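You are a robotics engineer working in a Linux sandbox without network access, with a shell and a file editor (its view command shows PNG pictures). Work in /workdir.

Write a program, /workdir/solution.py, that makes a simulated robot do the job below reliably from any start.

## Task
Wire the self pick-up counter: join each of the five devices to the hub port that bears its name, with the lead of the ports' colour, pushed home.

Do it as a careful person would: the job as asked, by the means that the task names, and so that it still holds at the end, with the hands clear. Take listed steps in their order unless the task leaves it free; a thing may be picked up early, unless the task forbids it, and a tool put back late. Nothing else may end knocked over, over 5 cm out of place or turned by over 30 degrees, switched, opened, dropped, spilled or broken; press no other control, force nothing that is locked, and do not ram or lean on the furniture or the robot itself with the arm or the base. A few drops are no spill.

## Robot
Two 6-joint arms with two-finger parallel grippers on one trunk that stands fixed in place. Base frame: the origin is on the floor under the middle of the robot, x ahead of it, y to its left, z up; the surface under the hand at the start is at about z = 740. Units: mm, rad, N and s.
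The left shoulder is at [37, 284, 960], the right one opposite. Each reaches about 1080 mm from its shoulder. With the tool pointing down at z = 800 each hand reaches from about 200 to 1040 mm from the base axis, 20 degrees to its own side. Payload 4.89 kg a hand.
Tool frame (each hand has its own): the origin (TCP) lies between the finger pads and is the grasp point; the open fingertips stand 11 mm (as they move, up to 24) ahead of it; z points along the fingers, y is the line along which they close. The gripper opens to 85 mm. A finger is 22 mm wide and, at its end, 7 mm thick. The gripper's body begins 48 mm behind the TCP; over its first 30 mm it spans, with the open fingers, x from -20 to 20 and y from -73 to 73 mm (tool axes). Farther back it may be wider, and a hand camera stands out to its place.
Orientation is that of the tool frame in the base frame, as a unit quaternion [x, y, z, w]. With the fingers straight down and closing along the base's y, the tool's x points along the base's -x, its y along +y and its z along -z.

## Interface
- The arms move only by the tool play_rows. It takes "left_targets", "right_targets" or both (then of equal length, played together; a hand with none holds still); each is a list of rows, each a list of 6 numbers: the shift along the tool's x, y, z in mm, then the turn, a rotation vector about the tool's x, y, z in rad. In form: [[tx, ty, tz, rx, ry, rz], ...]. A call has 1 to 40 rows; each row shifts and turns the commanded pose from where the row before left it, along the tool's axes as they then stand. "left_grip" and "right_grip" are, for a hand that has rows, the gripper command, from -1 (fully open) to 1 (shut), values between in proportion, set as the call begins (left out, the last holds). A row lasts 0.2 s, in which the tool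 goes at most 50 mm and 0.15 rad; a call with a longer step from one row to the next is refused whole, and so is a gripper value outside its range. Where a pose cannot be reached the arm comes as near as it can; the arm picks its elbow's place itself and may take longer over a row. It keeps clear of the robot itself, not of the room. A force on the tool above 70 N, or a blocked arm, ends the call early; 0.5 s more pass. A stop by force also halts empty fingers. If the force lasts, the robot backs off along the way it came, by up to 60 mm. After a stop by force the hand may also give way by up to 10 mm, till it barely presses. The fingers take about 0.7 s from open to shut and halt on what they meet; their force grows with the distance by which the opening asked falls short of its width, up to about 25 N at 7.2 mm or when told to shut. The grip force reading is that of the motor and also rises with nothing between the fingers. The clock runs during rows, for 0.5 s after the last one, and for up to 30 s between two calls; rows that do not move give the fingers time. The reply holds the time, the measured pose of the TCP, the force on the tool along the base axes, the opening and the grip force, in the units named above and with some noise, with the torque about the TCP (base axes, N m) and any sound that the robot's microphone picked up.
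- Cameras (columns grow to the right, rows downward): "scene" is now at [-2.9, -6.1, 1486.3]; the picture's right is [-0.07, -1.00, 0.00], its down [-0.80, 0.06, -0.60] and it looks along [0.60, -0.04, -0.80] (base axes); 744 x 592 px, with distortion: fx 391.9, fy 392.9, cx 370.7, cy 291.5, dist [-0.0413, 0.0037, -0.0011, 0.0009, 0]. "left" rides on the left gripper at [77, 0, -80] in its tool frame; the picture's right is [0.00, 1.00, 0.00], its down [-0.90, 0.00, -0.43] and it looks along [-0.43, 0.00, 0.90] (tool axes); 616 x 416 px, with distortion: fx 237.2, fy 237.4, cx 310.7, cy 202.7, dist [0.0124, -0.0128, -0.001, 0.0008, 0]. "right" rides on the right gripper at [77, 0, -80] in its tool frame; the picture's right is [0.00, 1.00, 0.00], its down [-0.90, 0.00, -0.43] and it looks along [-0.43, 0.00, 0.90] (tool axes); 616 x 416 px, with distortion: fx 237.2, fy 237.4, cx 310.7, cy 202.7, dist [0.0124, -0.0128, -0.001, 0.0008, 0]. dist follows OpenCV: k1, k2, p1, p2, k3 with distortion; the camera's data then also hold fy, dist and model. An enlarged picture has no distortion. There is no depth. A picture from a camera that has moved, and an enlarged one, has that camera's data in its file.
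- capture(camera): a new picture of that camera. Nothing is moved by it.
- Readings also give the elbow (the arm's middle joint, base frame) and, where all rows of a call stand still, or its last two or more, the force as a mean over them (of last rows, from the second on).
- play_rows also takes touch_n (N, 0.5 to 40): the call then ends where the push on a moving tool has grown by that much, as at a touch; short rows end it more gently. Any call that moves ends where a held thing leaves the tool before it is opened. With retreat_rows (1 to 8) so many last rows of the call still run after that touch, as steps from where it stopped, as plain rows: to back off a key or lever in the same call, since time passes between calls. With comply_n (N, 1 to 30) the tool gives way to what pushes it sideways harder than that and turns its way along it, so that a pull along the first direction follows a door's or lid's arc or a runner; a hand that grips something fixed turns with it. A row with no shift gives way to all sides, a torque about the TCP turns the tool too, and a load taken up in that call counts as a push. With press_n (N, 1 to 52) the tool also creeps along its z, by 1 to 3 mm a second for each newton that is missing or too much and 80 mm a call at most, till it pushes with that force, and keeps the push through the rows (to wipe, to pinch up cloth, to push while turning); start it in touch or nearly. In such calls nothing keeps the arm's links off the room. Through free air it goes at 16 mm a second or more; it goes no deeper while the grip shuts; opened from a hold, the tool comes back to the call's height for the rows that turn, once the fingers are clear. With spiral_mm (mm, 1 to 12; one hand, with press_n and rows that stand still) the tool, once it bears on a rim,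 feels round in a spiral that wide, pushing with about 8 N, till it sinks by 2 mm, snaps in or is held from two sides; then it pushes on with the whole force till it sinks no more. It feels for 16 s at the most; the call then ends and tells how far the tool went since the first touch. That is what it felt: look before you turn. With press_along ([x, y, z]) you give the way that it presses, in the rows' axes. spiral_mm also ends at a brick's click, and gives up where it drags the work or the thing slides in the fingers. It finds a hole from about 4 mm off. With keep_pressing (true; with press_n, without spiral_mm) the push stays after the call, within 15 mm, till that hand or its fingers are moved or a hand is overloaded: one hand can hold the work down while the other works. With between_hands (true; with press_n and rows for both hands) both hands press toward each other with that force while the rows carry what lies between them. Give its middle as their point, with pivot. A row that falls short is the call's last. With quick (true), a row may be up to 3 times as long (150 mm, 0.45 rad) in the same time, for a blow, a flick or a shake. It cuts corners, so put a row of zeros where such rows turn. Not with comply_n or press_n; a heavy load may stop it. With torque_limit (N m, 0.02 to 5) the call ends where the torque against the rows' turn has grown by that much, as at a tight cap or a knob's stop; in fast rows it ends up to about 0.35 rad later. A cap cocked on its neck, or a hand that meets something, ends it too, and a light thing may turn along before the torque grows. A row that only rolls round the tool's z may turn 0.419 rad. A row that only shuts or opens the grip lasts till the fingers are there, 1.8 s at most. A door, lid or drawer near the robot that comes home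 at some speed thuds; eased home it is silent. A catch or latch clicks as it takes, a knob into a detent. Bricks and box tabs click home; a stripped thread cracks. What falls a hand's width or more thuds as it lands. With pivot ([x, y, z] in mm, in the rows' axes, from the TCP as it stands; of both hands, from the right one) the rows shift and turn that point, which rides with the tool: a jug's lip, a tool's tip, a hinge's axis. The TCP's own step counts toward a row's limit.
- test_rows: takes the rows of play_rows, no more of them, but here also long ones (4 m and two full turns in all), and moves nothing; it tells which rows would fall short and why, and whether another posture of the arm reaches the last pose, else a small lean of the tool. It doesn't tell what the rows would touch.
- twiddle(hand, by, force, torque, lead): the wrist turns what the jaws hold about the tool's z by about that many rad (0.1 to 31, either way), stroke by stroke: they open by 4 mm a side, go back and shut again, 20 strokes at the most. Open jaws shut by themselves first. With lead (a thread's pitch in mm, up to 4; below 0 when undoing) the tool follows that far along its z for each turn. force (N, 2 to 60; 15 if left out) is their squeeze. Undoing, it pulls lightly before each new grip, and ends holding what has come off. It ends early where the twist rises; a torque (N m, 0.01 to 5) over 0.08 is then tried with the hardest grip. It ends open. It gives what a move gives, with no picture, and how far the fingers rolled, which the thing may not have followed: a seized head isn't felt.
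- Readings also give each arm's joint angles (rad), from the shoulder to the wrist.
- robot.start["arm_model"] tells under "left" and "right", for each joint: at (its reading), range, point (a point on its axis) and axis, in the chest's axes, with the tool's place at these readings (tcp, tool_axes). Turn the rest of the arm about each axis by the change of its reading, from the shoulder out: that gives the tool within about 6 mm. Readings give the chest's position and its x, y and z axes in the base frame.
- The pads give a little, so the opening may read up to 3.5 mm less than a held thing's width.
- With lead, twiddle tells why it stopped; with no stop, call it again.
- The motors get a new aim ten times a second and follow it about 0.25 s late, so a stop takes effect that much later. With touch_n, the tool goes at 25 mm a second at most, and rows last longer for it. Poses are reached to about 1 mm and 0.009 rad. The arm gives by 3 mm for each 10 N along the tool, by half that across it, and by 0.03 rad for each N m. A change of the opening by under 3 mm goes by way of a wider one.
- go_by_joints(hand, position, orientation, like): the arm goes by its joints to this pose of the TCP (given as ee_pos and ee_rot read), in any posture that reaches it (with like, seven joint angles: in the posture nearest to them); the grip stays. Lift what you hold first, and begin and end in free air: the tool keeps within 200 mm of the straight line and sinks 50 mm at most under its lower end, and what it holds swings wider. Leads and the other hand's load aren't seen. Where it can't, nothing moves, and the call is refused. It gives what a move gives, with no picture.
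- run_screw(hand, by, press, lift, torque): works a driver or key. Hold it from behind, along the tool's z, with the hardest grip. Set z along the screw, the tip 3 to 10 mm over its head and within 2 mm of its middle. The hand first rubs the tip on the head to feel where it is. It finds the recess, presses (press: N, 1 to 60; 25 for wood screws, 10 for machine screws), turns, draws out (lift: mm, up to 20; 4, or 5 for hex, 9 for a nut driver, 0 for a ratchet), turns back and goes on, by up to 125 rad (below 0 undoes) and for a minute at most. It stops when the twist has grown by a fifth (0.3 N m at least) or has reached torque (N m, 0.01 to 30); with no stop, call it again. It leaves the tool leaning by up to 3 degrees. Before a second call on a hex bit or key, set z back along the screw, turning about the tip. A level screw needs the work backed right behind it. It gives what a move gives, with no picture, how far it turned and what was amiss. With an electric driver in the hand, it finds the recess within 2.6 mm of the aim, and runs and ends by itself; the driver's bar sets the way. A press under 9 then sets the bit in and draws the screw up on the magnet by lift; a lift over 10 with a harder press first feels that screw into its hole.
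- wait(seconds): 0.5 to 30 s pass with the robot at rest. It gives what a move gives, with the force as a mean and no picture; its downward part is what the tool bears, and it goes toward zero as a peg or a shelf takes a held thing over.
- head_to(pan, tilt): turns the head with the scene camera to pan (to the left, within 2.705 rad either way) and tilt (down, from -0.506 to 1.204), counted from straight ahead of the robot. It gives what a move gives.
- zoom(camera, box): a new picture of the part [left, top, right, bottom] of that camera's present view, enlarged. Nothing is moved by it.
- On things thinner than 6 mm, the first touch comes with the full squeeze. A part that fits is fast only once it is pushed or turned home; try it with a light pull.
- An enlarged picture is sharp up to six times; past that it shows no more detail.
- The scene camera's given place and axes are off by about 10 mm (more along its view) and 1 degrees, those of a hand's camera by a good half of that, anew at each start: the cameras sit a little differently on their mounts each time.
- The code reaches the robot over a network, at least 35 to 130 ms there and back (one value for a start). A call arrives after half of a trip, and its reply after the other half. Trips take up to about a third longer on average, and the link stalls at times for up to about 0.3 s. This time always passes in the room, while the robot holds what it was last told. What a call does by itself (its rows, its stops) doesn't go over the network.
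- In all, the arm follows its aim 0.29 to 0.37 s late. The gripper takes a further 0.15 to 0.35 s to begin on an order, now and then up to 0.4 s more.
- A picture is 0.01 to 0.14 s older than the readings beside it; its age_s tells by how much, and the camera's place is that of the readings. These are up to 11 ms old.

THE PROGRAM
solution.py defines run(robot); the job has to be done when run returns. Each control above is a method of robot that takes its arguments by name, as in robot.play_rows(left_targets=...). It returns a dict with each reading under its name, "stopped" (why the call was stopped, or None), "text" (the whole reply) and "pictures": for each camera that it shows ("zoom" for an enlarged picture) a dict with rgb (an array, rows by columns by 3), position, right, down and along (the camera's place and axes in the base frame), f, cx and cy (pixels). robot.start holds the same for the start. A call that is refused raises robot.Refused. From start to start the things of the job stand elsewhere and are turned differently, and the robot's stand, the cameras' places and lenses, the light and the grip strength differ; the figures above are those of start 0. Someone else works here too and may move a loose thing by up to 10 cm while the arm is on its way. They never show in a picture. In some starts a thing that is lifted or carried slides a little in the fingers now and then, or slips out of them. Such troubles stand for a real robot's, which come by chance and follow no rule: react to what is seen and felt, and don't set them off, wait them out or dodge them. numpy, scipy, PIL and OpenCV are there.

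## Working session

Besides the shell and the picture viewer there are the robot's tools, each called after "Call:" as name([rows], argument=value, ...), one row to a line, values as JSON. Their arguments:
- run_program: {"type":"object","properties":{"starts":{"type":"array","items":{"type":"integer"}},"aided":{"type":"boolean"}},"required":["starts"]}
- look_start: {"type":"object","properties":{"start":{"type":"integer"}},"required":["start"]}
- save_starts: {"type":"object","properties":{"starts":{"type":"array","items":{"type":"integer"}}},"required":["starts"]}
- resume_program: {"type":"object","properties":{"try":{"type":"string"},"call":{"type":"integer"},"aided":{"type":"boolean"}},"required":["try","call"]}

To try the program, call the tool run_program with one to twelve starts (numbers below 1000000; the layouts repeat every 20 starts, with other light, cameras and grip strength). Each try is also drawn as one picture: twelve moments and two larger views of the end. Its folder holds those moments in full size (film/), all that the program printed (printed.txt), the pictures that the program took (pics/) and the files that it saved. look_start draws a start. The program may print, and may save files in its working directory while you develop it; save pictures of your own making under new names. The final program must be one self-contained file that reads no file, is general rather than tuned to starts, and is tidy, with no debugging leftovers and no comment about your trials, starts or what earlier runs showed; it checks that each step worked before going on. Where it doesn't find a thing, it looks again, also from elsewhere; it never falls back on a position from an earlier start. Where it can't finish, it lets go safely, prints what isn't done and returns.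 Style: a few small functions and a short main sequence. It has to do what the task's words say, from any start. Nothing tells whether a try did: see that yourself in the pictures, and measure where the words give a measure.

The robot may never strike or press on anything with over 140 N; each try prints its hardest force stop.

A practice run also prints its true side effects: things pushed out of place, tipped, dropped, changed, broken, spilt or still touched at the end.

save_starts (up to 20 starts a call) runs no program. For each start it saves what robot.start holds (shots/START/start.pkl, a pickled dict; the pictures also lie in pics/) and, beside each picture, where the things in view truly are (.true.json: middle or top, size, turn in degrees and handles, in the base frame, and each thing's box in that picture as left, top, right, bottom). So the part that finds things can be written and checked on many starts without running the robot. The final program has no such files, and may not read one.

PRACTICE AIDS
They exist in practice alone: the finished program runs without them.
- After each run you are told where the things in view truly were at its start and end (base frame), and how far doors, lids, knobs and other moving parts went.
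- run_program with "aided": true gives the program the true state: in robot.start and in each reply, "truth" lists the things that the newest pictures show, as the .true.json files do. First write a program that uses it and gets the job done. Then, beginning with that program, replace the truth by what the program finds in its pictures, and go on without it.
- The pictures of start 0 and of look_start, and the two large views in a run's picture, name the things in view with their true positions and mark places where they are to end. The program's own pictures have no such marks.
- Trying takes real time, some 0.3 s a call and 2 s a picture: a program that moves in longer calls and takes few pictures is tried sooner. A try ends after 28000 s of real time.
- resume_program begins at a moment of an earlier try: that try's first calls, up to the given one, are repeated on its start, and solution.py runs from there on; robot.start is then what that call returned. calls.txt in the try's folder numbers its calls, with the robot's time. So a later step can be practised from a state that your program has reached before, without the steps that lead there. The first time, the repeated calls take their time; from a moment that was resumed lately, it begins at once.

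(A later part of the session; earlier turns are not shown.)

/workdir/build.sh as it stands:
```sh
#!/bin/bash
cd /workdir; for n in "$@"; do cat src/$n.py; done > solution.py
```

```bash
cd /workdir && python lg.py 012
```

```text
== 012_start1 good 16 34 [0.21 0.44 0.62] [31]p [52]pP [74]g [95]g [120]wR 
[132] white [223. -362.] t1 ('right', 8, '') | fit [222.4 -361.5] z5.5 ypr [-88. 1. -2.] d0.05/0.020 | err [-0.3 0.5 0.6] yaw 0 tilt 90 [740.0, 750.0] | SHORT n: row 4 (row 4: the arm would meet the robot's body; short by 3.0 mm and 0.0 rad) | down 16 2.8 [-0.3 0.5 8.4] [-0. 1. 1.]
[147]w [168]wP [190]rD [212]rP 
[234] yellow [108. 299.] t0 ('left', 1, 'D') | fit [107.2 299.7] z6.9 ypr [97. -1. 3.] d0.21/0.007 | err [-0. 0.4 1.] yaw 0 tilt 90 [740.0, 753.0] | down -22 2.9 [0.1 -0. 1.1] [1. 0. -1.] | ploughed [-0.1 -0.2 -0.1] | grip 14.7 14.7 | play_rows ['heard: pop'] | push [0.4 0.1 0.7] SNAP | seated 0 0.0

[257] yellow [105. 118.] t0 ('left', 3, '') | fit [107.3 119.2] z7.2 ypr [-84. -0. 88.] d0.12/0.005 | err [-0. 0.9 0.3] yaw -47 tilt 90 [740.0, 755.0] | down 0 0 [1.1 0.3 -0.5] [-0. 1. -0.] | grip 13.0 13.0 | STOP stopped in row 14 (left hand): the force on the tool passed its limit at 70 N (the readings are from after the stop)

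[275] yellow [126. 100.] t1 ('left', 3, '') | fit [127.5 100.5] z7.3 ypr [-93. -0. 88.] d0.04/0.005 | err [0.1 0.8 0.4] yaw -16 tilt 90 [740.0, 755.0] | down 0 0 [0.5 -0.6 -0.4] [0. -0. -0.] | grip 13.2 13.2 | SHORT n: row 11 (row 11: the arm would meet the robot's body; short by 6.0 mm and 0.087 rad)

[293] yellow [135. 83.] t2 ('left', 3, '') | fit [135.6 84.5] z9.0 ypr [-90. 0. 41.] d0.01/0.004 | err [0.2 0.4 -0.9] yaw 0 tilt 90 [740.0, 760.0] | down 2 0.8 [-0.2 -0.1 -0.1] [0. -1. 0.] | ploughed [-0.1 0.4 0.1] | grip 19.6 19.6

[312] yellow [132. 83.] t3 ('left', 3, '') | fit [132.6 84.4] z8.3 ypr [-90. 1. 31.] d0.02/0.004 | err [0.3 0.4 -0.7] yaw 0 tilt 90 [740.0, 759.0] | down -10 1.5 [0. -0.8 0.5] [-0. -1. -0.] | ploughed [-0.8 -0.7 0.2] | grip 19.5 19.5
[331]yP 
SURVEY [1, 2, 3, 4, 5, 6, 7, 8, 9]

== 012_start10 good 15 32 [0.16 0.35 1.01] 
[31] purple [148. -340.] t0 ('right', 7, '') | SHORT n: row 11 (row 11: the arm would meet the robot's body; short by 6.0 mm and 0.035 rad) | fit [148.5 -338.6] z4.8 ypr [-96. 1. 9.] d0.08/0.004 | err [0.2 0.1 -0.4] yaw 0 tilt 90 [740.0, 750.0] | SHORT n: row 5 (row 5: the arm would meet the robot's body; short by 3.0 mm and 0.0 rad) | down 0 0 [-0.3 0.5 3.7] [0. 1. 0.] | grip 16.7 16.7 | push [1.6 0.1 -0.7] SNAP
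[52]p [73]wP [95]w [120]gR [136]gR [148]gP [170]g [194]yPD [217]y [238]rD [259]r 
== 012_start7 good 17 38 [0.24 0.37 0.55] [31]p [52]pP 
[74] green [146. -417.] t0 ('right', 9, '') | SHORT n: row 13 (row 13: the arm would meet the robot's body; short by 20.0 mm and 0.105 rad) | fit [145. -416.4] z5.4 ypr [-88. 0. 3.] d0.02/0.008 | err [-0.6 0.1 0.3] yaw 0 tilt 90 [740.0, 751.0] | down 0 0 [-0.6 -0.6 -1.2] [-0. -0. 0.] | grip 11.2 11.2 | push [0.2 -0.4 -0.6] SNAP

[93] green [34. -57.] t0 None | rake [-1. 1. 5.3] [-0.7 -0.1 1.6] | play_rows ['heard: pop'] | raked [-82.8 -1.4 2.3] | seated 5 0.0 | seated 5 0.0
[106]pP 
[128] green [47. -42.] t1 ('left', 6, '') | fit [48.8 -39.5] z7.6 ypr [7. 0. 8.] d0.29/0.009 | err [0.1 0.7 0.5] yaw 0 tilt 90 [740.0, 754.0] | down 0 0 [0.4 -0.9 -1.9] [1. 0. 0.] | grip 11.3 11.3 | play_rows ['heard: pop'] | push [-13.3 0.9 -1.6] | spiral [3.3 -0. 1.9] SNAP | seated 5 0.0 | seated 5 0.0
[151]w [174]wR [188]wR [200]wP [222]rD [243]rP 
[265] yellow [135. 276.] t0 ('left', 1, 'D') | SHORT n: row 11 (row 11: the arm would meet the robot's body; short by 8.0 mm and 0.052 rad) | fit [134.5 277.7] z6.7 ypr [87. 1. -4.] d0.12/0.009 | err [-0.8 -0.3 0.6] yaw -1 tilt 90 [740.0, 753.0] | down -6 3.0 [-1.5 -0. 2.4] [0. -0. 0.] | ploughed [0.4 0.3 1.] | grip 14.8 14.8 | play_rows ['heard: pop'] | push [-0.1 0.1 -0.] SNAP | seated 0 0.0

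[288] yellow [119. 117.] t0 ('left', 3, '') | fit [118.9 118.4] z8.0 ypr [-76. -1. 89.] d0.17/0.004 | err [-1.4 1.7 -0.2] yaw -88 tilt 91 [740.0, 756.0] | down 0 0 [-0.1 0.5 0.9] [-1. 0. 1.] | grip 12.8 12.8 | STOP stopped in row 14 (left hand): the force on the tool passed its limit at 70 N (the readings are from after the stop)
[306]yP 
SURVEY [1, 2, 3, 4, 6, 7, 8, 9]
```

```bash
cd /workdir && ls && cat b.sh && wc -l src/* && cat src/a_head* src/b_arm*
```

```text
b.sh
ba1.py
base.py
build.sh
cl.py
dev.py
e1.py
e2.py
e3.py
e4.py
lg.py
m1.py
m2.py
m3.py
mont.py
pics
runs
shots
solution.py
src
start0
t1.py
t10.py
t11.py
t12.py
t2.py
t3.py
t4.py
t5.py
t6.py
t7.py
t8.py
t9.py
tmp
zm.py
#!/bin/bash
/workdir/build.sh a_head b_arm c_colour d_rack e_plug f_hand g_main z_dev; cd /workdir; python -c "import solution"
   54 src/a_head.py
  122 src/b_arm.py
   36 src/c_colour.py
  140 src/d_rack.py
  109 src/e_plug.py
  199 src/f_hand.py
  129 src/g_main.py
   79 src/x_aided.py
   43 src/x_exp.py
   45 src/z_dev.py
  956 total
"""Wires the pick-up counter: each lead joins a device to the hub port of the same colour."""
from collections import namedtuple
from functools import lru_cache
from itertools import product

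import cv2
import numpy as np
from numpy.lib.stride_tricks import sliding_window_view
from scipy.optimize import least_squares
from scipy.spatial.transform import Rotation
from scipy.special import expit

UP = np.array([0., 0., 1.])
HANDS = ('left', 'right')
STILL = [0.] * 6
TABLE_Z = 740.
FINGER_REACH = 23.7
MOST_TRIES, MOST_ATTEMPTS = 6, 45

# The rack: each port's colour and its place along the front, to the left of the hub's middle.
PORTS = [('red', 290.), ('yellow', 185.), ('red', 88.), ('yellow', 44.), ('white', 0.),
         ('purple', -44.), ('green', -88.), ('purple', -167.), ('white', -256.), ('green', -341.)]
HUB, LEFT_LEADS = range(2, 7), ('red', 'yellow')
PORT_RISE = 35.
PORT_PLATE = (23.1, 19.1)
RACK_SPAN, RACK_HEIGHT = (-378., 328.), 80.
# The part of the table where leads can lie: how far out from the front, and from where to where along it.
MAT = (310., -468., 400.)

# A plug is a boot, a block and a metal tip in a line.
Shape = namedtuple('Shape', 'width height tip')
PLUGS = {'red': Shape(12., 12., 10.), 'yellow': Shape(15., 13., 13.), 'white': Shape(14., 10., 6.),
         'purple': Shape(17., 10., 9.), 'green': Shape(11., 11., 14.)}
BLOCK, BOOT, ROUNDING, WHITE_TOP = 28., 10., 2.8, 5.
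YAWS = np.radians(np.arange(-180, 180, 10))


def turn(axis, angle):
    return Rotation.from_rotvec(np.asarray(axis, float) * angle).as_matrix()


def heading(yaw):
    return np.array([np.cos(yaw), np.sin(yaw), 0.])


def pointing_down(yaw, tilt=0.):
    """The tool's axes with the fingers down and the camera looking towards yaw, the wrist leaning back by tilt."""
    return turn(UP, yaw) @ np.diag([-1., 1., -1.]) @ turn([0, 1, 0], -tilt)


def rotvec(matrix):
    return Rotation.from_matrix(matrix).as_rotvec()


# ---------------------------------------------------------------- arms and cameras

class Picture:
    """An undistorted picture and its camera, which rides on a carrier (place, axes) at a mount."""

    def __init__(self, data, carrier, mount):
        self.rgb = np.asarray(data['rgb'], np.float32)
        self.f, self.centre = data['f'], np.array([data['cx'], data['cy']])
        self.carrier = carrier
        self.set_mount(mount)

    def set_mount(self, mount):
        place, axes = self.carrier
        self.place, self.axes = place + axes @ mount[:3], axes @ turn(mount[3:], 1)

    def project(self, points):
        local = (np.asarray(points) - self.place) @ self.axes
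        return local[..., :2] / np.maximum(local[..., 2:], 1) * self.f + self.centre

    def shows(self, points):
        pixels = self.project(points)
        return ((pixels >= 0) & (pixels <= np.array(self.rgb.shape[1::-1]) - 1)).all(axis=-1)

    def sample(self, points, image=None):
        pixels = self.project(points).astype(np.float32)
        return cv2.remap(self.rgb if image is None else image, pixels[..., 0], pixels[..., 1], cv2.INTER_LINEAR)


def given_mount(data, place, axes):
    """The camera's pose as its picture gives it, as a shift and a turn in a carrier's axes."""
    camera_axes = np.column_stack([data['right'], data['down'], data['along']])
    return np.r_[(data['position'] - place) @ axes, rotvec(axes.T @ camera_axes)]


def plane_grid(middle, across, down, width, height, step):
    """The points of a rectangle in space, laid out like a picture's pixels."""
    columns, rows = (np.arange(-round(size / 2 / step), round(size / 2 / step) + 1) * step for size in (width, height))
    return middle + columns[None, :, None] * across + rows[:, None, None] * down


class Arm:
    """One arm with its gripper and camera, moved by poses (place, axes) in the base frame."""

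    def __init__(self, robot, name):
        self.robot, self.name = robot, name
        self.side = 1 if name == 'left' else -1
        self.reply, self.lens = robot.start, robot.start['pictures'][name]
        self.aim, self.aim_axes = self.place, self.axes
        self.mount = self.given_mount = given_mount(self.lens, self.place, self.axes)

    def read(self, what):
        return np.array(self.reply[f'{self.name}_{what}'], float)

    def heard(self, sound):
        return sound in str(self.reply.get('heard', ''))

    @property
    def place(self):
        return self.read('ee_pos')

    @property
    def axes(self):
        return Rotation.from_quat(self.read('ee_rot')).as_matrix()

    def rows_through(self, stops, step, angle):
        """The rows from the commanded pose through stops, each a place or a pose, and the pose they end at."""
        rows, place, axes = [], self.aim, self.aim_axes
        for stop in stops:
            goal, goal_axes = stop if isinstance(stop, tuple) else (stop, axes)
            shift, swing = (goal - place) @ axes, rotvec(axes.T @ goal_axes)
            count = int(max(1, np.ceil(np.linalg.norm(shift) / step), np.ceil(np.linalg.norm(swing) / angle)))
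            rows += [(np.r_[shift @ turn(swing, i / count), swing] / count).tolist() for i in range(count)]
            place, axes = goal, goal_axes
        return rows, place, axes

    def reaches(self, *stops):
        rows = self.rows_through(stops, 200., .8)[0]
        return 'fall short' not in self.robot.test_rows(**{f'{self.name}_targets': rows})['text']

    def move(self, *stops, step=40., rest=0, opening=None, **options):
        """Goes through stops; tells whether nothing stopped it."""
        rows, self.aim, self.aim_axes = self.rows_through(stops, step, .12)
        rows += [STILL] * rest
        if opening is not None:
            options[f'{self.name}_grip'] = float(np.clip(1 - opening / 42.5, -1, 1))
        for first in range(0, len(rows), 40):
            self.reply = self.robot.play_rows(**{f'{self.name}_targets': rows[first:first + 40]}, **options)
            if self.reply['stopped'] or 'out of reach' in self.reply['text'] or 'press_n' in options:
                self.aim, self.aim_axes = self.place, self.axes
                return False
        self.track()
        return True

    def track(self):
        """The joints move in small steps, so the commanded pose is kept as a mean of the readings in free air."""
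        if np.linalg.norm(self.read('force')) < 3:
            gain = .35 if np.linalg.norm(self.place - self.aim) < 3 else 1
            self.aim = self.aim + gain * (self.place - self.aim)
            self.aim_axes = self.aim_axes @ turn(rotvec(self.aim_axes.T @ self.axes), gain)

    def grip(self, opening):
        self.move(rest=1, opening=opening)

    def look(self, box):
        data = self.robot.zoom(camera=self.name, box=list(box))['pictures']['zoom']
        return Picture(data, (self.place, self.axes), self.mount)

    def look_at(self, point):
        """A picture enlarged three times around a point."""
        size = np.array(self.lens['rgb'].shape[1::-1])
        corner = Picture(self.lens, (self.place, self.axes), self.mount).project(point) - size / 6
        corner = np.clip(corner, 0, size - size // 3).astype(int)
        return self.look(np.r_[corner, corner + size // 3].tolist())

    def viewpoint(self, target, azimuth, elevation, distance, roll=0.):
        """The tool's pose at which the camera looks at target."""
        along = np.cos(elevation) * heading(azimuth) - np.sin(elevation) * UP
        right = heading(azimuth + np.pi / 2)
        axes = np.column_stack([right, np.cross(along, right), along]) @ turn(UP, roll) @ turn(self.mount[3:], -1)
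        return target - distance * along - axes @ self.mount[:3], axes
```

```bash
cd /workdir && cat src/f_hand*
```

```text
# ---------------------------------------------------------------- planning

def gripper_outline(opening):
    """Points on the gripper in the tool frame, from its half sizes at heights over the fingertips."""
    finger = opening / 2
    heights = [0, 6, 7, 38, 45, 60, 95, 130]
    widths = [finger + 7, finger + 7, finger + 14, finger + 14, 40 + finger / 2, 52, 67, 67]
    depths = [11, 11, 11, 11, 14, 20, 20, 20]
    return np.array([[x * np.interp(t, heights, depths), y * np.interp(t, heights, widths), FINGER_REACH - t]
                     for t in np.r_[heights, np.arange(3, 130, 4)] for x in (-1, 0, 1) for y in np.linspace(-1, 1, 9)])


def is_clear(rack, seated, place, axes, opening):
    """Whether the gripper can come down to a pose without touching the devices, their plugs or the things beside."""
    points = place + gripper_outline(opening) @ axes.T
    (out, along), rise = rack.locate(points), points[:, 2] - rack.table_z
    hits = (out < 2) & (along > RACK_SPAN[0]) & (along < RACK_SPAN[1]) & (rise < RACK_HEIGHT)
    hits |= (along < MAT[1]) & (rise < RACK_HEIGHT)
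    for index in seated:
        hits |= (out < BLOCK + BOOT + 3) & (np.abs(along - PORTS[index][1]) < 11) & (rise < PORT_RISE + 9)
    return not hits.any()


def pose_on_table(rack, point, axes, opening, least=1.8):
    """The pose with the fingertips at point, drawn back along the fingers as far as the table demands."""
    place = point - FINGER_REACH * axes[:, 2]
    lowest = (place + gripper_outline(opening) @ axes.T)[:, 2].min()
    return place - max(0, rack.table_z + least - lowest) / -axes[2, 2] * axes[:, 2], axes


def plan_grasp(rack, seated, plug):
    """A grasp with the camera behind the plug: upright, or leaning a little off an obstacle."""
    opening = plug.shape.width + 10
    for lean, back in product((0, .19, -.19), (3, 7)):
        axes = pointing_down(plug.yaw, -plug.pose[4]) @ turn([1, 0, 0], lean)
        tips = plug.place - back * plug.axes[:, 0] + (plug.shape.height / 2 - 2) * axes[:, 2]
        pose = pose_on_table(rack, tips, axes, opening, 1 if lean else 1.8)
        if is_clear(rack, seated, *pose, opening):
            return pose
    return None


def plan_rake(rack, seated, plug, tries):
    """The poses by which the shut fingers reach behind a plug and draw it towards the middle of the table."""
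    way = 1 if rack.locate(plug.place)[0] < 130 else -1
    yaw = rack.yaw + np.copysign(np.pi / 2, np.sin(plug.yaw - rack.yaw))
    axes = turn(rack.left, -.6 * way) @ pointing_down(yaw)
    for back, gap in product(np.roll([30, 45, 15, 0] if way > 0 else [8, 30, 0], -tries), (26, 20, 14)):
        out, along = rack.locate(plug.place - back * heading(plug.yaw))
        place, _ = pose_on_table(rack, rack.point(max(out - way * gap, 7), along, 0), axes, 0)
        if is_clear(rack, seated, place, axes, 0):
            end = place - way * 85 * rack.inward
            return [(point, axes) for point in (place + 110 * UP, place, end, end + 110 * UP)]
    return None


def plan_landing(rack, seated, plug, grasp, picture, tries):
    """How far along the plug the fingers come down to miss what lies across it, and how far they stay up
    so as not to catch a cable that lies beside it."""
    place, axes = grasp
    width, height, _ = plug.shape
    along = heading(plug.yaw)
    points = plane_grid(plug.place + 3 * UP - 3 * along, along, heading(plug.yaw + np.pi / 2), 120, width + 32, 1.)
    own, other = own_and_other(lead_maps(picture.sample(points), table_colour(picture, plug.place, 120)), plug.colour)
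    anything, sides = np.maximum(own, other), np.r_[:14, -14:0]
    thick = cv2.morphologyEx(anything, cv2.MORPH_OPEN, np.ones((8, 8)))[sides].mean(axis=0)
    across, beside = other[19:-19].mean(axis=0) > .35, anything[sides[5:-5]].mean(axis=0)
    clutter = np.convolve(across + beside + 5 * thick, np.ones(27), 'same')
    shifts = [shift for shift in range(-44, 45, 2)
              if is_clear(rack, seated, place + shift * along, axes, width + 10)]
    landing = min(shifts, key=lambda shift: clutter[60 + shift] + abs(shift) / 12 + tries * np.sin(shift / 9 + 2 * tries))
    tips = (place + FINGER_REACH * axes[:, 2])[2] - rack.table_z
    crowded = landing or beside[47:74].max() > .08
    return landing, max(0, 5.3 - tips) if crowded else 0


def plan_carry(rack, plug, grasp, index, other_end, draw_out):
    """The poses from over a grasp to over a port. The arc is the higher, the more slack it makes, so that the
    cable folds instead of pushing. With draw_out, the lead is first drawn to the left from under the others."""
    place, axes = grasp
    stops = [(place + 55 * UP, axes)]
    slack = np.linalg.norm(plug.place - other_end) - np.linalg.norm(rack.port(index) - other_end)
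    height = np.clip(85 + .55 * slack, 125, 220)
    if draw_out:
        stops += [(rack.point(draw_out, 570, 160), axes), (rack.point(draw_out, 480, 270), axes)]
        height = 260
    along = (rack.locate(stops[-1][0])[1] + PORTS[index][1]) / 2
    half_turned = pointing_down(rack.yaw + np.angle(np.exp(1j * (plug.yaw - rack.yaw))) / 2)
    return stops + [(rack.point(100, along, height), half_turned),
                    (rack.point(50, PORTS[index][1], .45 * height + 60), pointing_down(rack.yaw))]


# ---------------------------------------------------------------- handling a plug

def inspect(arm, rack, seated, rough):
    """Looks at a plug from its side and from above; returns its pose and the picture from above, or None."""
    axes = pointing_down(rough.yaw)
    over = rough.place + axes @ [-70, 0, -143]
    beside = 100 * np.copysign(1, axes[:, 1] @ (rack.point(150, 0, 0) - rough.place)) * axes[:, 1]
    pictures = []
    for place in (over + beside, over):
        arm.move((place, axes), rest=2, opening=85)
        pictures.append(arm.look_at(rough.place))
    found = spot_plugs(pictures[1], rack, rough.place, 130, [rough.colour], seated)
    plug = found and fit_plug(pictures, rack, found[0])
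    log_fit(arm, rack, rough, found, plug)
    return (plug, pictures[1]) if plug and plug.doubt < .16 else (None, None)


def rise(arm, rack):
    """Goes straight up until the fingers are clear of the devices."""
    arm.move(np.r_[arm.aim[:2], max(arm.aim[2], rack.table_z + 125)], step=20)


def rake(arm, rack, stops):
    over, (start, _), (end, _), _ = stops
    if arm.move(over, opening=0) and arm.move(start + 25 * UP, step=20):
        arm.move(start, step=5, touch_n=5)
        log('  rake', (arm.place - start).round(1), arm.read('force'))
        arm.move(arm.aim + .15 * (end - start), start + .3 * (end - start), end, step=5, touch_n=15)
        log('  raked', (arm.place - start).round(1), arm.read('force'))
    rise(arm, rack)


def pick(arm, plug, grasp, landing, shallow):
    """Takes a plug, first pushing aside what lies across it. Returns its place and direction in the tool frame,
    or None if the fingers hold anything other than just the plug."""
    place, axes = grasp[0] + shallow * UP, grasp[1]
    width, height, _ = plug.shape
    along = heading(plug.yaw)
    start = place + landing * along
    if not (arm.move((start + 95 * UP, axes), opening=width + 10) and arm.move(start + 22 * UP, step=20)):
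        return None
    arm.move(start, step=5, touch_n=10)
    log('  down', landing, round(shallow, 1), (arm.place - start).round(1), arm.read('force').round())
    if arm.place[2] > start[2] + 4:
        return None
    if landing:
        arm.move(place - 5 * np.sign(landing) * along, place, step=4, touch_n=12)
        log('  ploughed', (arm.place - place).round(1), arm.read('force'))
    arm.grip(0)
    hold = (plug.place - arm.place) @ arm.axes * [1, 0, 1], plug.axes[:, 0] @ arm.axes
    first = arm.read('opening')
    arm.move(arm.aim + 14 * UP, step=7)
    log('  grip', first, arm.read('opening'))
    if height - 1.5 < arm.read('opening') < width + .95:
        return hold
    arm.move(place + 2 * UP, step=7)
    return None


def lies_on_side(arm, plug):
    width, height, _ = plug.shape
    return width > height and arm.read('opening') < (width + height) / 2


def put_down(arm, rack, point, axes):
    """Lowers the held plug onto the table."""
    place, axes = pose_on_table(rack, point + 5 * UP, axes, arm.read('opening') + 10, 3)
    if arm.move(arm.aim + 30 * UP, (place + 70 * UP, axes), place + 15 * UP, step=25):
        arm.move(place, step=5, touch_n=4)


def push_home(arm, rack, home):
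    """Pushes the held plug along its port to the tool's place home and on, then eases off."""
    if arm.move(home + 10 * rack.inward, step=1.2, touch_n=22):
        snapped = arm.heard('snap')
        log('  pressed', (arm.place - home).round(1), arm.read('force'), heard(arm.reply))
        arm.move(arm.aim + min(0, arm.read('force') @ rack.inward + 3) / 3.3 * rack.inward, step=2)
        return snapped
    return arm.heard('snap')


def plug_in(arm, rack, plug, hold, index):
    """Brings the held plug down in front of its port and pushes it in, feeling for the hole if need be."""
    offset, direction = hold
    axes = pointing_down(rack.yaw, np.arctan2(direction[2], -direction[0]))
    home = seated_plug(rack, index).place - axes @ offset
    before = home - (plug.shape.tip + 5) * rack.inward
    if not (arm.move((before - 12 * rack.inward, axes), step=14) and arm.move(before, step=4, rest=1)):
        return False
    log_held(arm, rack, index, home)
    snapped = push_home(arm, rack, home)
    log('  push', (arm.place - home).round(1), arm.read('force'), 'SNAP' if snapped else '')
    if not snapped and arm.read('opening') > 5:
        arm.move(arm.aim - 2 * rack.inward, step=2)
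        arm.move(rest=3, press_n=24, press_along=(rack.inward @ axes).tolist(), spiral_mm=6)
        snapped = arm.heard('snap')
        log('  spiral', (arm.place - home).round(1), arm.read('force'), heard(arm.reply))
    if not snapped:
        arm.move(arm.aim - 30 * rack.inward, step=4)
    return snapped


def let_go(arm, rack, plug):
    arm.grip(max(arm.read('opening') + 4, plug.shape.width + 9))
    rise(arm, rack)
```

```bash
cd /workdir && cat src/g_main* src/z_dev*
```

```text
# ---------------------------------------------------------------- the job

def shows_plugged(picture, rack, index):
    colour, along = PORTS[index]
    width, height, _ = PLUGS[colour]
    points = plane_grid(rack.point(18, along, PORT_RISE + height / 2), rack.left, rack.inward, width - 6, 12, 1.)
    if not picture.shows(points).all():
        return False
    maps = lead_maps(picture.sample(points), table_colour(picture, rack.point(130, along, 0)))
    log('      seated', index, maps[colour].mean().round(2)) if maps[colour].mean() < .85 else None
    return maps[colour].mean() > .5


def survey(arms, rack, seated, shift):
    """Looks over the table with both hands; returns the ports that still hold their plugs, and the loose plugs."""
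    views = []
    for arm in sorted(arms, key=lambda arm: arm.side * arm.place[1]):
        along = arm.side * 205 - 20 + shift
        arm.move((rack.point(145, along, 310), pointing_down(rack.yaw)), rest=1, opening=85)
        views.append((arm.look((118, 0, 503, 260)), rack.point(150, along, 0)))
    seated = {index for index in seated if any(shows_plugged(picture, rack, index) for picture, _ in views)}
    colours = {colour for index, (colour, _) in enumerate(PORTS) if index not in seated}
    plugs = []
    for plug in sorted((plug for picture, middle in views
                        for plug in spot_plugs(picture, rack, middle, 600, colours, seated)), key=lambda p: p.doubt):
        if all(other.colour != plug.colour or np.linalg.norm(other.place - plug.place) > 22 for other in plugs):
            plugs.append(plug)
    return seated, plugs


def free_ports(rack, seated, plug, plugs):
    """The free ports of a plug's colour, the one for its own end of the lead first, and where the other end is."""
    both = [index for index, (colour, _) in enumerate(PORTS) if colour == plug.colour]
    ports = [index for index in both if index not in seated]
    mates = [other.place for other in plugs if other.colour == plug.colour and other is not plug and other.doubt < .5]
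    other_end = rack.port(sum(both) - ports[0]) if len(ports) == 1 else mates[0] if mates else rack.point(150, 0, 0)
    return ports if (plug.place - other_end) @ rack.left > 0 else ports[::-1], other_end


def choose_plug(rack, seated, plugs, tries):
    """Lead by lead, device end first. The devices right of the hub go first, those leads from the rack outward,
    but one at the table's edge before its neighbour. Covered, doubtful and stubborn plugs wait."""
    def cost(plug):
        ports, other_end = free_ports(rack, seated, plug, plugs)
        lane = rack.locate((plug.place + other_end) / 2)[0]
        order = -150 if len(ports) == 1 else min(lane, 220 - lane / 10) + 250 * (ports[0] in HUB)
        return (order + 500 * (plug.colour in LEFT_LEADS) + 300 * plug.cover + 1000 * max(0, plug.doubt - .4)
                + 150 * tries(plug))
    return min((plug for plug in plugs if tries(plug) < MOST_TRIES), key=cost, default=None)


def arm_for(arms, stops):
    """The first of the arms that reaches all stops; the other is parked."""
    for arm, other in (arms, arms[::-1]):
        park(other)
        if arm.reaches(*stops):
            return arm
    return None


def plan_wiring(arms, rack, seated, plug, plugs):
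    """An arm, a port and a way there for a plug, or None if it can't be taken where it lies."""
    grasp = plan_grasp(rack, seated, plug)
    ports, other_end = free_ports(rack, seated, plug, plugs)
    buried = plug.colour in LEFT_LEADS and len(ports) == 2 and seated and rack.locate(other_end)[1] < 60
    for index in ports if grasp else []:
        for draw_out in (190, 150, 110, 0) if buried and index not in HUB else (0,):
            carry = plan_carry(rack, plug, grasp, index, other_end, draw_out)
            inserted = rack.point(17, PORTS[index][1], 55)
            arm = arm_for(arms if plug.place[1] + inserted[1] > 0 else arms[::-1], [carry[0], grasp, *carry, inserted])
            if arm:
                return arm, index, carry
    return None


def wire(arms, rack, seated, rough, plugs, tries):
    """Tries to put one loose plug into its port, or else to bring it within reach; returns the port if it snapped in."""
    plan = plan_wiring(arms, rack, seated, rough, plugs)
    log('PLUG', rough.colour, np.round(rack.locate(rough.place)), 'tries', tries, plan and (plan[0].name, plan[1], 'D' * (len(plan[2]) > 3)))
    arm, index, carry = plan or (None, None, None)
    plug, picture = inspect(arm, rack, seated, rough) if plan else (rough, None)
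    grasp = plan and plug and plan_grasp(rack, seated, plug)
    if not grasp:
        stops = plug and plan_rake(rack, seated, plug, tries)
        arm = stops and arm_for(sorted(arms, key=lambda one: (one is not arm, -one.side * plug.place[1])), stops)
        if arm:
            rake(arm, rack, stops)
        return None
    hold = pick(arm, plug, grasp, *plan_landing(rack, seated, plug, grasp, picture, tries))
    home = False
    if hold and lies_on_side(arm, plug):
        out, along = rack.locate(plug.place)
        put_down(arm, rack, rack.point(max(out, 130), along, 0), grasp[1] @ turn([1, 0, 0], 1.05 * (-1) ** tries))
    elif hold:
        home = arm.move(arm.aim + 40 * UP, *carry[1:], step=20) and plug_in(arm, rack, plug, hold, index)
        if not home and arm.read('opening') > 5:
            put_down(arm, rack, rack.point(105, np.clip(rack.locate(arm.place)[1], -400, 330), 0), arm.aim_axes)
    let_go(arm, rack, plug)
    return index if home else None


def run(robot):
    robot = Spy(robot)
    arms = [Arm(robot, name) for name in HANDS]
    rack = find_rack(robot, arms)
    if rack is None:
        print('Not done: the ports were not found, and no lead is plugged in.')
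        return
    keep_calibration(rack, arms)
    seated, attempts, misses = set(), [], 0

    def tries(plug):
        return sum(other.colour == plug.colour and np.linalg.norm(other.place - plug.place) < 70 for other in attempts)

    while len(attempts) < MOST_ATTEMPTS and misses < 3:
        seated, plugs = survey(arms, rack, seated, (0, 45, -45)[misses])
        log_survey(rack, seated, plugs)
        if len(seated) == len(PORTS):
            break
        plug = choose_plug(rack, seated, plugs, tries)
        misses = 0 if plug else misses + 1
        if plug:
            seated |= {wire(arms, rack, seated, plug, plugs, tries(plug))} - {None}
            attempts.append(plug)
    for arm in arms:
        park(arm)
    missing = [f'{colour} (port {index + 1} from the left)' for index, (colour, _) in enumerate(PORTS) if index not in seated]
    print('Not plugged in: ' + ', '.join(missing) if missing else 'All five leads are plugged in.')
    print('attempts', len(attempts))


import pickle as _pickle
_LOG = []
def log(*args):
    line = ' '.join(str(a) for a in args)
    with open('log.txt', 'a') as f: f.write('[%d] %s\n' % (len(_LOG), line))
def heard(reply):
    return [l for l in reply['text'].split('\n') if l.startswith('heard')]
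class Spy:
    def __init__(self, robot):
        self._r = robot; self.start = robot.start; self.Refused = robot.Refused; self.last = robot.start
        np.set_printoptions(suppress=True, linewidth=200)
    def __getattr__(self, name):
        fn = getattr(self._r, name)
        def call(**kw):
            r = fn(**kw); self.last = r
            _LOG.append(name)
            with open('calls.pkl', 'ab') as f: _pickle.dump((name, kw, {k: v for k, v in r.items()}), f)
            if heard(r) and heard(r) != ['heard: snap']: log('      ', name, heard(r))
            if r.get('stopped') and 'as was asked' not in r['stopped']: log('       STOP', r['stopped'])
            if name == 'play_rows' and 'out of reach' in r['text']: log('       SHORT', r['text'][r['text'].index('out of reach') + 45:].split('\n')[0])
            return r
        return call
def _truth(reply):
    out = []
    for t in reply.get('truth', []):
        if t['name'].endswith(' plug'):
            c = t['name'].split()[0]; yaw = np.radians(t['yaw'] + 90)
            out.append((c, np.array(t['centre']) + heading(yaw) * (10 - PLUGS[c].tip) / 2, yaw, t))
    return out
def log_fit(arm, rack, rough, found, plug):
    if not plug: return log('  fit: nothing seen')
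    text = '  fit %s z%.1f ypr %s doubt %.2f/%.3f' % (np.round(rack.locate(plug.place), 1), plug.place[2] - rack.table_z, np.degrees(plug.pose[3:]).round(), found[0].doubt, plug.doubt)
    T = [t for t in _truth(arm.robot.last) if t[0] == plug.colour and np.linalg.norm(t[1] - plug.place) < 30]
    if T: text += ' | err %s yaw %d tilt %d %s' % (((plug.place - T[0][1]) @ turn(UP, plug.yaw)).round(1), np.degrees((plug.yaw - T[0][2] + np.pi) % (2 * np.pi) - np.pi), T[0][3]['tilt'], T[0][3]['foot_top_z'])
    log(text)
def log_held(arm, rack, index, home):
    log('  before', (arm.place - home).round(1), arm.read('opening'))
    if DEBUG_PICS: arm.look((234, 205, 388, 309))
DEBUG_PICS = False
def log_survey(rack, seated, plugs):
    log('SURVEY', sorted(seated), ' '.join('%s(%d,%d,%d d%.2f%s)' % (p.colour[0], *rack.locate(p.place), np.degrees(p.yaw), p.doubt, ' c%.2f' % p.cover if p.cover > .03 else '') for p in plugs))
def keep_calibration(rack, arms):
    _pickle.dump((rack.pose, [a.mount for a in arms]), open('calib.pkl', 'wb'))
```

```bash
cd /workdir && cat src/c_colour* src/d_rack* src/e_plug*
```

```text
# ---------------------------------------------------------------- colours

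# Each colour against the table top, as log(red / green) and log(blue / green).
TINTS = {'red': (.89, .05), 'yellow': (.11, -.92), 'purple': (.23, .77), 'green': (-.59, -.35)}


def table_colour(picture, middle, size=300):
    points = plane_grid(np.r_[middle[:2], TABLE_Z], heading(0), heading(np.pi / 2), .6 * size, size, 4)
    shown = picture.shows(points)
    return np.median(picture.sample(points)[shown] if shown.any() else picture.rgb.reshape(-1, 3), axis=0)


def likeness(rgb, table, colour):
    """How much each pixel has of a colour: about 1 for the pure colour, 0 for any other."""
    ratio = np.log((rgb + 4) / (table + 4))
    red, blue = ratio[..., 0] - ratio[..., 1], ratio[..., 2] - ratio[..., 1]
    a, b = np.array(TINTS[colour]) / np.dot(TINTS[colour], TINTS[colour])
    return np.clip(red * a + blue * b - 1.2 * np.abs(red * b - blue * a), 0, 1).astype(np.float32)


def lead_maps(rgb, table):
    """For each lead, how far each pixel belongs to it. White is a little bluer than the table, and not dark."""
    maps = {colour: likeness(rgb, table, colour) for colour in TINTS}
    ratio = np.log((rgb + 4) / (table + 4))
    white = np.minimum.reduce([(ratio[..., 2] - ratio[..., 0] - .02) / .1, (ratio.mean(axis=-1) + .55) / .25,
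                               (.22 - np.maximum.reduce([maps[c] for c in ('red', 'yellow', 'green')])) / .1,
                               (.3 - maps['purple']) / .1])
    lit = np.clip((ratio.max(axis=-1) + 1.4) / .3, 0, 1)
    maps = {colour: np.clip((match - .12) / .42, 0, 1) * lit for colour, match in maps.items()}
    return {**maps, 'white': np.clip(white, 0, 1).astype(np.float32)}


def own_and_other(maps, colour):
    return maps[colour], np.maximum.reduce([match for other, match in maps.items() if other != colour])


# ---------------------------------------------------------------- the rack

class Rack:
    """The row of devices; its origin is the hub's middle port."""

    def __init__(self, pose):
        self.pose = np.array(pose, float)
        self.origin, self.yaw = self.pose[:3], self.pose[3]
        self.inward, self.left = heading(self.yaw), heading(self.yaw + np.pi / 2)
        self.table_z = self.origin[2] - PORT_RISE

    def point(self, out, along, rise):
        """The point that far out from the front, to the left of the origin, and over the table."""
        return self.origin - out * self.inward + along * self.left + (rise - PORT_RISE) * UP

    def port(self, index):
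        return self.point(0, PORTS[index][1], PORT_RISE)

    def locate(self, point):
        """How far out from the front and how far to the left a point lies."""
        return (self.origin - point) @ self.inward, (point - self.origin) @ self.left


def spot_rack(picture):
    """Roughly finds the row of coloured ports in a wide picture, or returns None."""
    step, middle = 2., np.array([600., 0., TABLE_Z + PORT_RISE])
    table = table_colour(picture, middle - [130, 0, 0])
    best = (0, None)
    for yaw in np.radians(np.arange(-15, 15.1, 1.5)):
        points = plane_grid(middle, heading(yaw + np.pi / 2), heading(yaw), 1400, 700, step)
        rgb = picture.sample(points)
        maps = {colour: cv2.blur(likeness(rgb, table, colour), (9, 7)) for colour in TINTS}
        score = np.mean([np.roll(np.minimum(cv2.dilate(maps[colour], np.ones((3, 5))), .25), -round(along / step), 1)
                         for colour, along in PORTS if colour in TINTS], axis=0)
        score = cv2.blur(score, (3, 3)) / .25
        if score.max() > best[0]:
            best = (score.max(), np.r_[points[np.unravel_index(score.argmax(), score.shape)], yaw])
    return Rack(best[1]) if best[0] > .62 else None


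def port_by_colour(picture, rack, index):
    """The pixel at the middle of a port's plate, looked for widely by its colour."""
    points = plane_grid(rack.port(index), rack.left, UP, 76, 70, 1.)
    if PORTS[index][0] not in TINTS or picture.shows(points).mean() < .8:
        return None
    table = table_colour(picture, rack.point(100, PORTS[index][1], 0))
    match = np.minimum(likeness(picture.sample(points), table, PORTS[index][0]), .35) / .35
    inner, outer = cv2.blur(match, (23, 19)), cv2.blur(match, (33, 29))
    score = cv2.GaussianBlur(2 * inner - outer, (0, 0), 1.5)
    return picture.project(points[np.unravel_index(score.argmax(), score.shape)]) if score.max() > .35 else None


def port_by_edges(picture, rack, index):
    """The pixel at the middle of a port's plate, measured closely by its four edges."""
    step, (width, height) = .2, PORT_PLATE
    points = plane_grid(rack.port(index), rack.left, UP, width + 9, height + 9, step)
    if not picture.shows(points).all():
        return None
    patch = cv2.GaussianBlur(picture.sample(points), (0, 0), 1.5)
    offsets = []
    for image, size, other in ((patch, width, height), (patch.transpose(1, 0, 2), height, width)):
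        row, band = len(image) // 2, int((other / 2 - 5) / step)
        slope = np.linalg.norm(np.gradient(image[row - band:row + band + 1].mean(axis=0), axis=0), axis=1)
        places = (np.arange(len(slope)) - len(slope) // 2) * step
        shifts = np.arange(-3, 3.01, .05)
        low, high = (np.interp(shifts + sign * size / 2, places, slope) for sign in (-1, 1))
        fit = np.sqrt(low * high)
        if fit.max() < 1.2 or abs(shifts[fit.argmax()]) > 2.8:
            return None
        weight = np.maximum(fit - .7 * fit.max(), 0) * (np.abs(shifts - shifts[fit.argmax()]) < 1)
        offsets.append(shifts @ weight / weight.sum())
    return picture.project(rack.port(index) + offsets[0] * rack.left + offsets[1] * UP)


def adjust(arms, views, rack, finder, tolerance):
    """Fits the rack's pose and both cameras' mounts to the ports seen; also returns the misfits."""
    seen = [(arm, picture, index, finder(picture, rack, index))
            for arm, picture in views for index in range(len(PORTS))]
    seen = [sight for sight in seen if sight[3] is not None]

    def apply(values):
        for number, arm in enumerate(arms):
            arm.mount = values[4 + 6 * number:10 + 6 * number]
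        for arm, picture in views:
            picture.set_mount(arm.mount)
        return Rack(values[:4])

    def misfits(values):
        trial = apply(values)
        priors = [(arm.mount - arm.given_mount) / [30, 30, 30, .04, .04, .04] for arm in arms]
        priors.append([(trial.table_z - TABLE_Z) / 4])
        return np.concatenate([(picture.project(trial.port(index)) - pixel) / tolerance
                               for _, picture, index, pixel in seen] + priors)

    fit = least_squares(misfits, np.concatenate([rack.pose] + [arm.mount for arm in arms]),
                        loss='soft_l1' if tolerance > 1 else 'cauchy', x_scale='jac')
    errors = np.hypot(*fit.fun[:2 * len(seen)].reshape(-1, 2).T) * tolerance
    return apply(fit.x), [(arm, index, error) for (arm, _, index, _), error in zip(seen, errors)]


def measure_rack(arms, rack):
    """Looks at the ports from several sides with each hand, which also calibrates the hands' cameras."""
    views = []
    for arm in arms:
        for along, azimuth, elevation, roll in ((250, .0, .75, .0), (140, .45, .6, -.25), (20, -.4, .65, .3),
                                                (0, .3, .5, .35), (100, -.1, .85, -.4)):
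            target = rack.point(0, arm.side * along - 25, PORT_RISE - 12)
            arm.move(arm.viewpoint(target, rack.yaw + arm.side * azimuth, elevation, 215, arm.side * roll), rest=3)
            views.append((arm, arm.look((126, 10, 496, 260))))
        park(arm)
    for finder, tolerance in ((port_by_colour, 3), (port_by_colour, 3), (port_by_edges, 1), (port_by_edges, .5)):
        rack, misfits = adjust(arms, views, rack, finder, tolerance)
    good = min(sum(error < 1.5 for seer, _, error in misfits if seer is arm) for arm in arms)
    log('rack', rack.pose.round(4), [arm.mount.round(4) for arm in arms], 'good', good, len(misfits),
        np.percentile([m[2] for m in misfits], [50, 90, 100]).round(2))
    return rack if good >= 10 else None


def park(arm):
    place = np.array([420., arm.side * 640, 1060])
    if np.linalg.norm(arm.place - place) > 20:
        arm.move((place, pointing_down(0)), opening=85)


def find_rack(robot, arms):
    """Finds the rack with the head's camera, looking again from other angles if need be, and measures it."""
    for arm in arms:
        park(arm)
    for angles in (None, (0., .85), (.25, 1.), (-.25, 1.)):
        if angles:
            robot.head_to(pan=angles[0], tilt=angles[1])
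        data = robot.zoom(camera='scene', box=[110, 90, 634, 507])['pictures']['zoom']
        base = np.zeros(3), np.eye(3)
        rack = spot_rack(Picture(data, base, given_mount(data, *base)))
        rack = rack and measure_rack(arms, rack)
        if rack:
            return rack
    return None


# ---------------------------------------------------------------- loose plugs

class Plug:
    """A plug's pose: its block's middle, then yaw, pitch and roll. Its x axis points to the tip."""

    def __init__(self, colour, pose, doubt=0., cover=0.):
        self.colour, self.shape, self.pose = colour, PLUGS[colour], np.array(pose, float)
        self.place, self.yaw = self.pose[:3], self.pose[3]
        self.axes = Rotation.from_euler('ZYX', self.pose[3:]).as_matrix()
        self.doubt, self.cover = doubt, cover


@lru_cache(maxsize=None)
def plug_parts(colour):
    """The corners of the convex parts that show a lead's colour: block, boot, cable stub, and a white one's tip."""
    width, height, tip = PLUGS[colour]
    signs = np.array(list(product((-1, 1), repeat=3)))
    ring = np.array([[0, np.cos(angle), np.sin(angle)] for angle in np.arange(8) * np.pi / 4])
    block = np.concatenate([signs * (np.array([BLOCK, width, height]) / 2 - ROUNDING * (1 - way / np.linalg.norm(way)))
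                            for way in (signs[1:] + 1) / 2])
    boot = np.r_[3.8 * ring - [BLOCK / 2 - 2, 0, 0], 2.9 * ring - [BLOCK / 2 + BOOT, 0, 0]]
    stub = np.r_[2.2 * ring - [BLOCK / 2 + BOOT - 2, 0, 0], 2.2 * ring - [BLOCK / 2 + BOOT + 5, 0, 0]]
    blade = signs * [tip / 2 + 1, 4, 1.5] + [BLOCK / 2 + tip / 2 - 1, 0, 0]
    return [block, boot, stub] + [blade] * (colour == 'white')


def outside(corners, pixels):
    """How far pixels lie outside the convex hull of corners; below zero within it."""
    hull = corners[cv2.convexHull(corners.astype(np.float32), returnPoints=False)[:, 0]]
    normals = (np.roll(hull, -1, axis=0) - hull)[:, ::-1] * [1, -1]
    normals /= np.linalg.norm(normals, axis=1, keepdims=True) + 1e-9
    return (pixels @ normals.T - (hull * normals).sum(axis=1)).max(axis=-1)


@lru_cache(maxsize=None)
def plug_templates(colour, step):
    """For each of YAWS, weights for the inside of a plug seen from above, its block alone, and the ring around it."""
    masks = []
    for yaw in YAWS:
        grid = plane_grid(np.zeros(3), heading(0), heading(np.pi / 2), 63, 63, step).reshape(-1, 3) @ turn(UP, yaw)
        distances = [outside(part[:, :2], grid[:, :2]) for part in plug_parts(colour)]
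        nearest = np.min(distances, axis=0)
        masks.append([nearest < -.5, distances[0] < -1, (nearest > 2) & (nearest < 7) & (grid[:, 0] > -26)])
    return (masks / np.sum(masks, axis=2, keepdims=True)).astype(np.float32).transpose(1, 2, 0)


def seated_plug(rack, index):
    return Plug(PORTS[index][0], np.r_[rack.point(BLOCK / 2, PORTS[index][1], PORT_RISE), rack.yaw, 0, 0])


def spot_plugs(picture, rack, middle, size, colours, seated):
    """Roughly finds the loose plugs in a square around middle, the surest first."""
    step, reach = 1.5, 21
    points = plane_grid(np.r_[middle[:2], rack.table_z + 7], heading(0), heading(np.pi / 2), size, size, step)
    out, along = rack.locate(points)
    shown = picture.shows(points) & (out > 0)
    near = shown & (out < 70)
    for plug in (seated_plug(rack, index) for index in seated):
        corners = picture.project(plug.place + np.concatenate(plug_parts(plug.colour)) @ plug.axes.T)
        shown[near] &= outside(corners, picture.project(points[near])) > 2
    allowed = shown & (out > 14) & (out < MAT[0]) & (along > MAT[1]) & (along < MAT[2])
    maps = lead_maps(picture.sample(points), table_colour(picture, middle, .6 * size))
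    plugs = []
    for colour in colours:
        own, other = (match * shown for match in own_and_other(maps, colour))
        cells = allowed & (cv2.blur(own, (9, 9)) > .25) & (cv2.blur(np.maximum(own, other), (7, 7)) > .6)
        own, other = (sliding_window_view(np.pad(match, reach), (2 * reach + 1,) * 2)[cells]
                      .reshape(-1, (2 * reach + 1) ** 2) for match in (own, np.minimum(other, 1 - own)))
        inner, block, ring = plug_templates(colour, step)
        scores, covers, places = (2 * own + other) @ inner - 1.5 * own @ ring - 1, other @ block, points[cells]
        while scores.size and scores.max() > .3:
            cell, yaw = np.unravel_index(scores.argmax(), scores.shape)
            plugs.append(Plug(colour, np.r_[places[cell], YAWS[yaw], 0, 0], 1 - scores.max(), covers[cell, yaw]))
            scores[np.linalg.norm(places - places[cell], axis=1) < 22] = 0
    return sorted(plugs, key=lambda plug: plug.doubt)


def fit_plug(pictures, rack, rough):
    """Fits a plug's outline to pictures from two places; its doubt is the share of the outline that stays empty."""
    colour, (width, height, _) = rough.colour, rough.shape

    def patches(step):
        for picture in pictures:
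            points = plane_grid(rough.place, heading(rough.yaw), heading(rough.yaw + np.pi / 2), 64, 40, step)
            scale = picture.f / np.linalg.norm(rough.place - picture.place)
            rgb = picture.sample(points, cv2.GaussianBlur(picture.rgb, (0, 0), .4 * step * scale))
            own, other = own_and_other(lead_maps(rgb, table_colour(picture, rough.place, 120)), colour)
            yield picture, picture.project(points), own, 1 - cv2.dilate(other, np.ones((3, 3))), scale

    def misfits(pose, views, softness):
        plug, rows = Plug(colour, pose), []
        parts = [plug.place + part @ plug.axes.T for part in plug_parts(colour)]
        if colour == 'white':  # its lower sides take on the table's tint
            parts[0][:, 2] = np.maximum(parts[0][:, 2], parts[0][:, 2].max() - WHITE_TOP)
        for picture, pixels, own, weight, scale in views:
            distance = np.min([outside(picture.project(part), pixels) for part in parts], axis=0)
            rows.append(((expit(-distance / scale / softness) - own) * weight).ravel())
        return np.concatenate(rows + [[(pose[2] - rack.table_z - height / 2) / 6, 3 * pose[4], np.sin(pose[5])]])

    def refine(pose, views, softness):
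        return least_squares(misfits, pose, args=(views, softness), x_scale=[1, 1, 1, .05, .05, .1],
                             ftol=1e-3, max_nfev=25)

    coarse = list(patches(1.2))
    fits = [refine(rough.pose + [0, 0, 0, flip, 0, roll], coarse, .45) for flip in (0, np.pi) for roll in (.1, 1.4)]
    fit = refine(min(fits, key=lambda fit: fit.cost).x, list(patches(.5)), .25)
    return Plug(colour, fit.x, np.sum(np.maximum(fit.fun[:-3], 0) ** 2) * .5 ** 2 / (len(pictures) * BLOCK * width))
```

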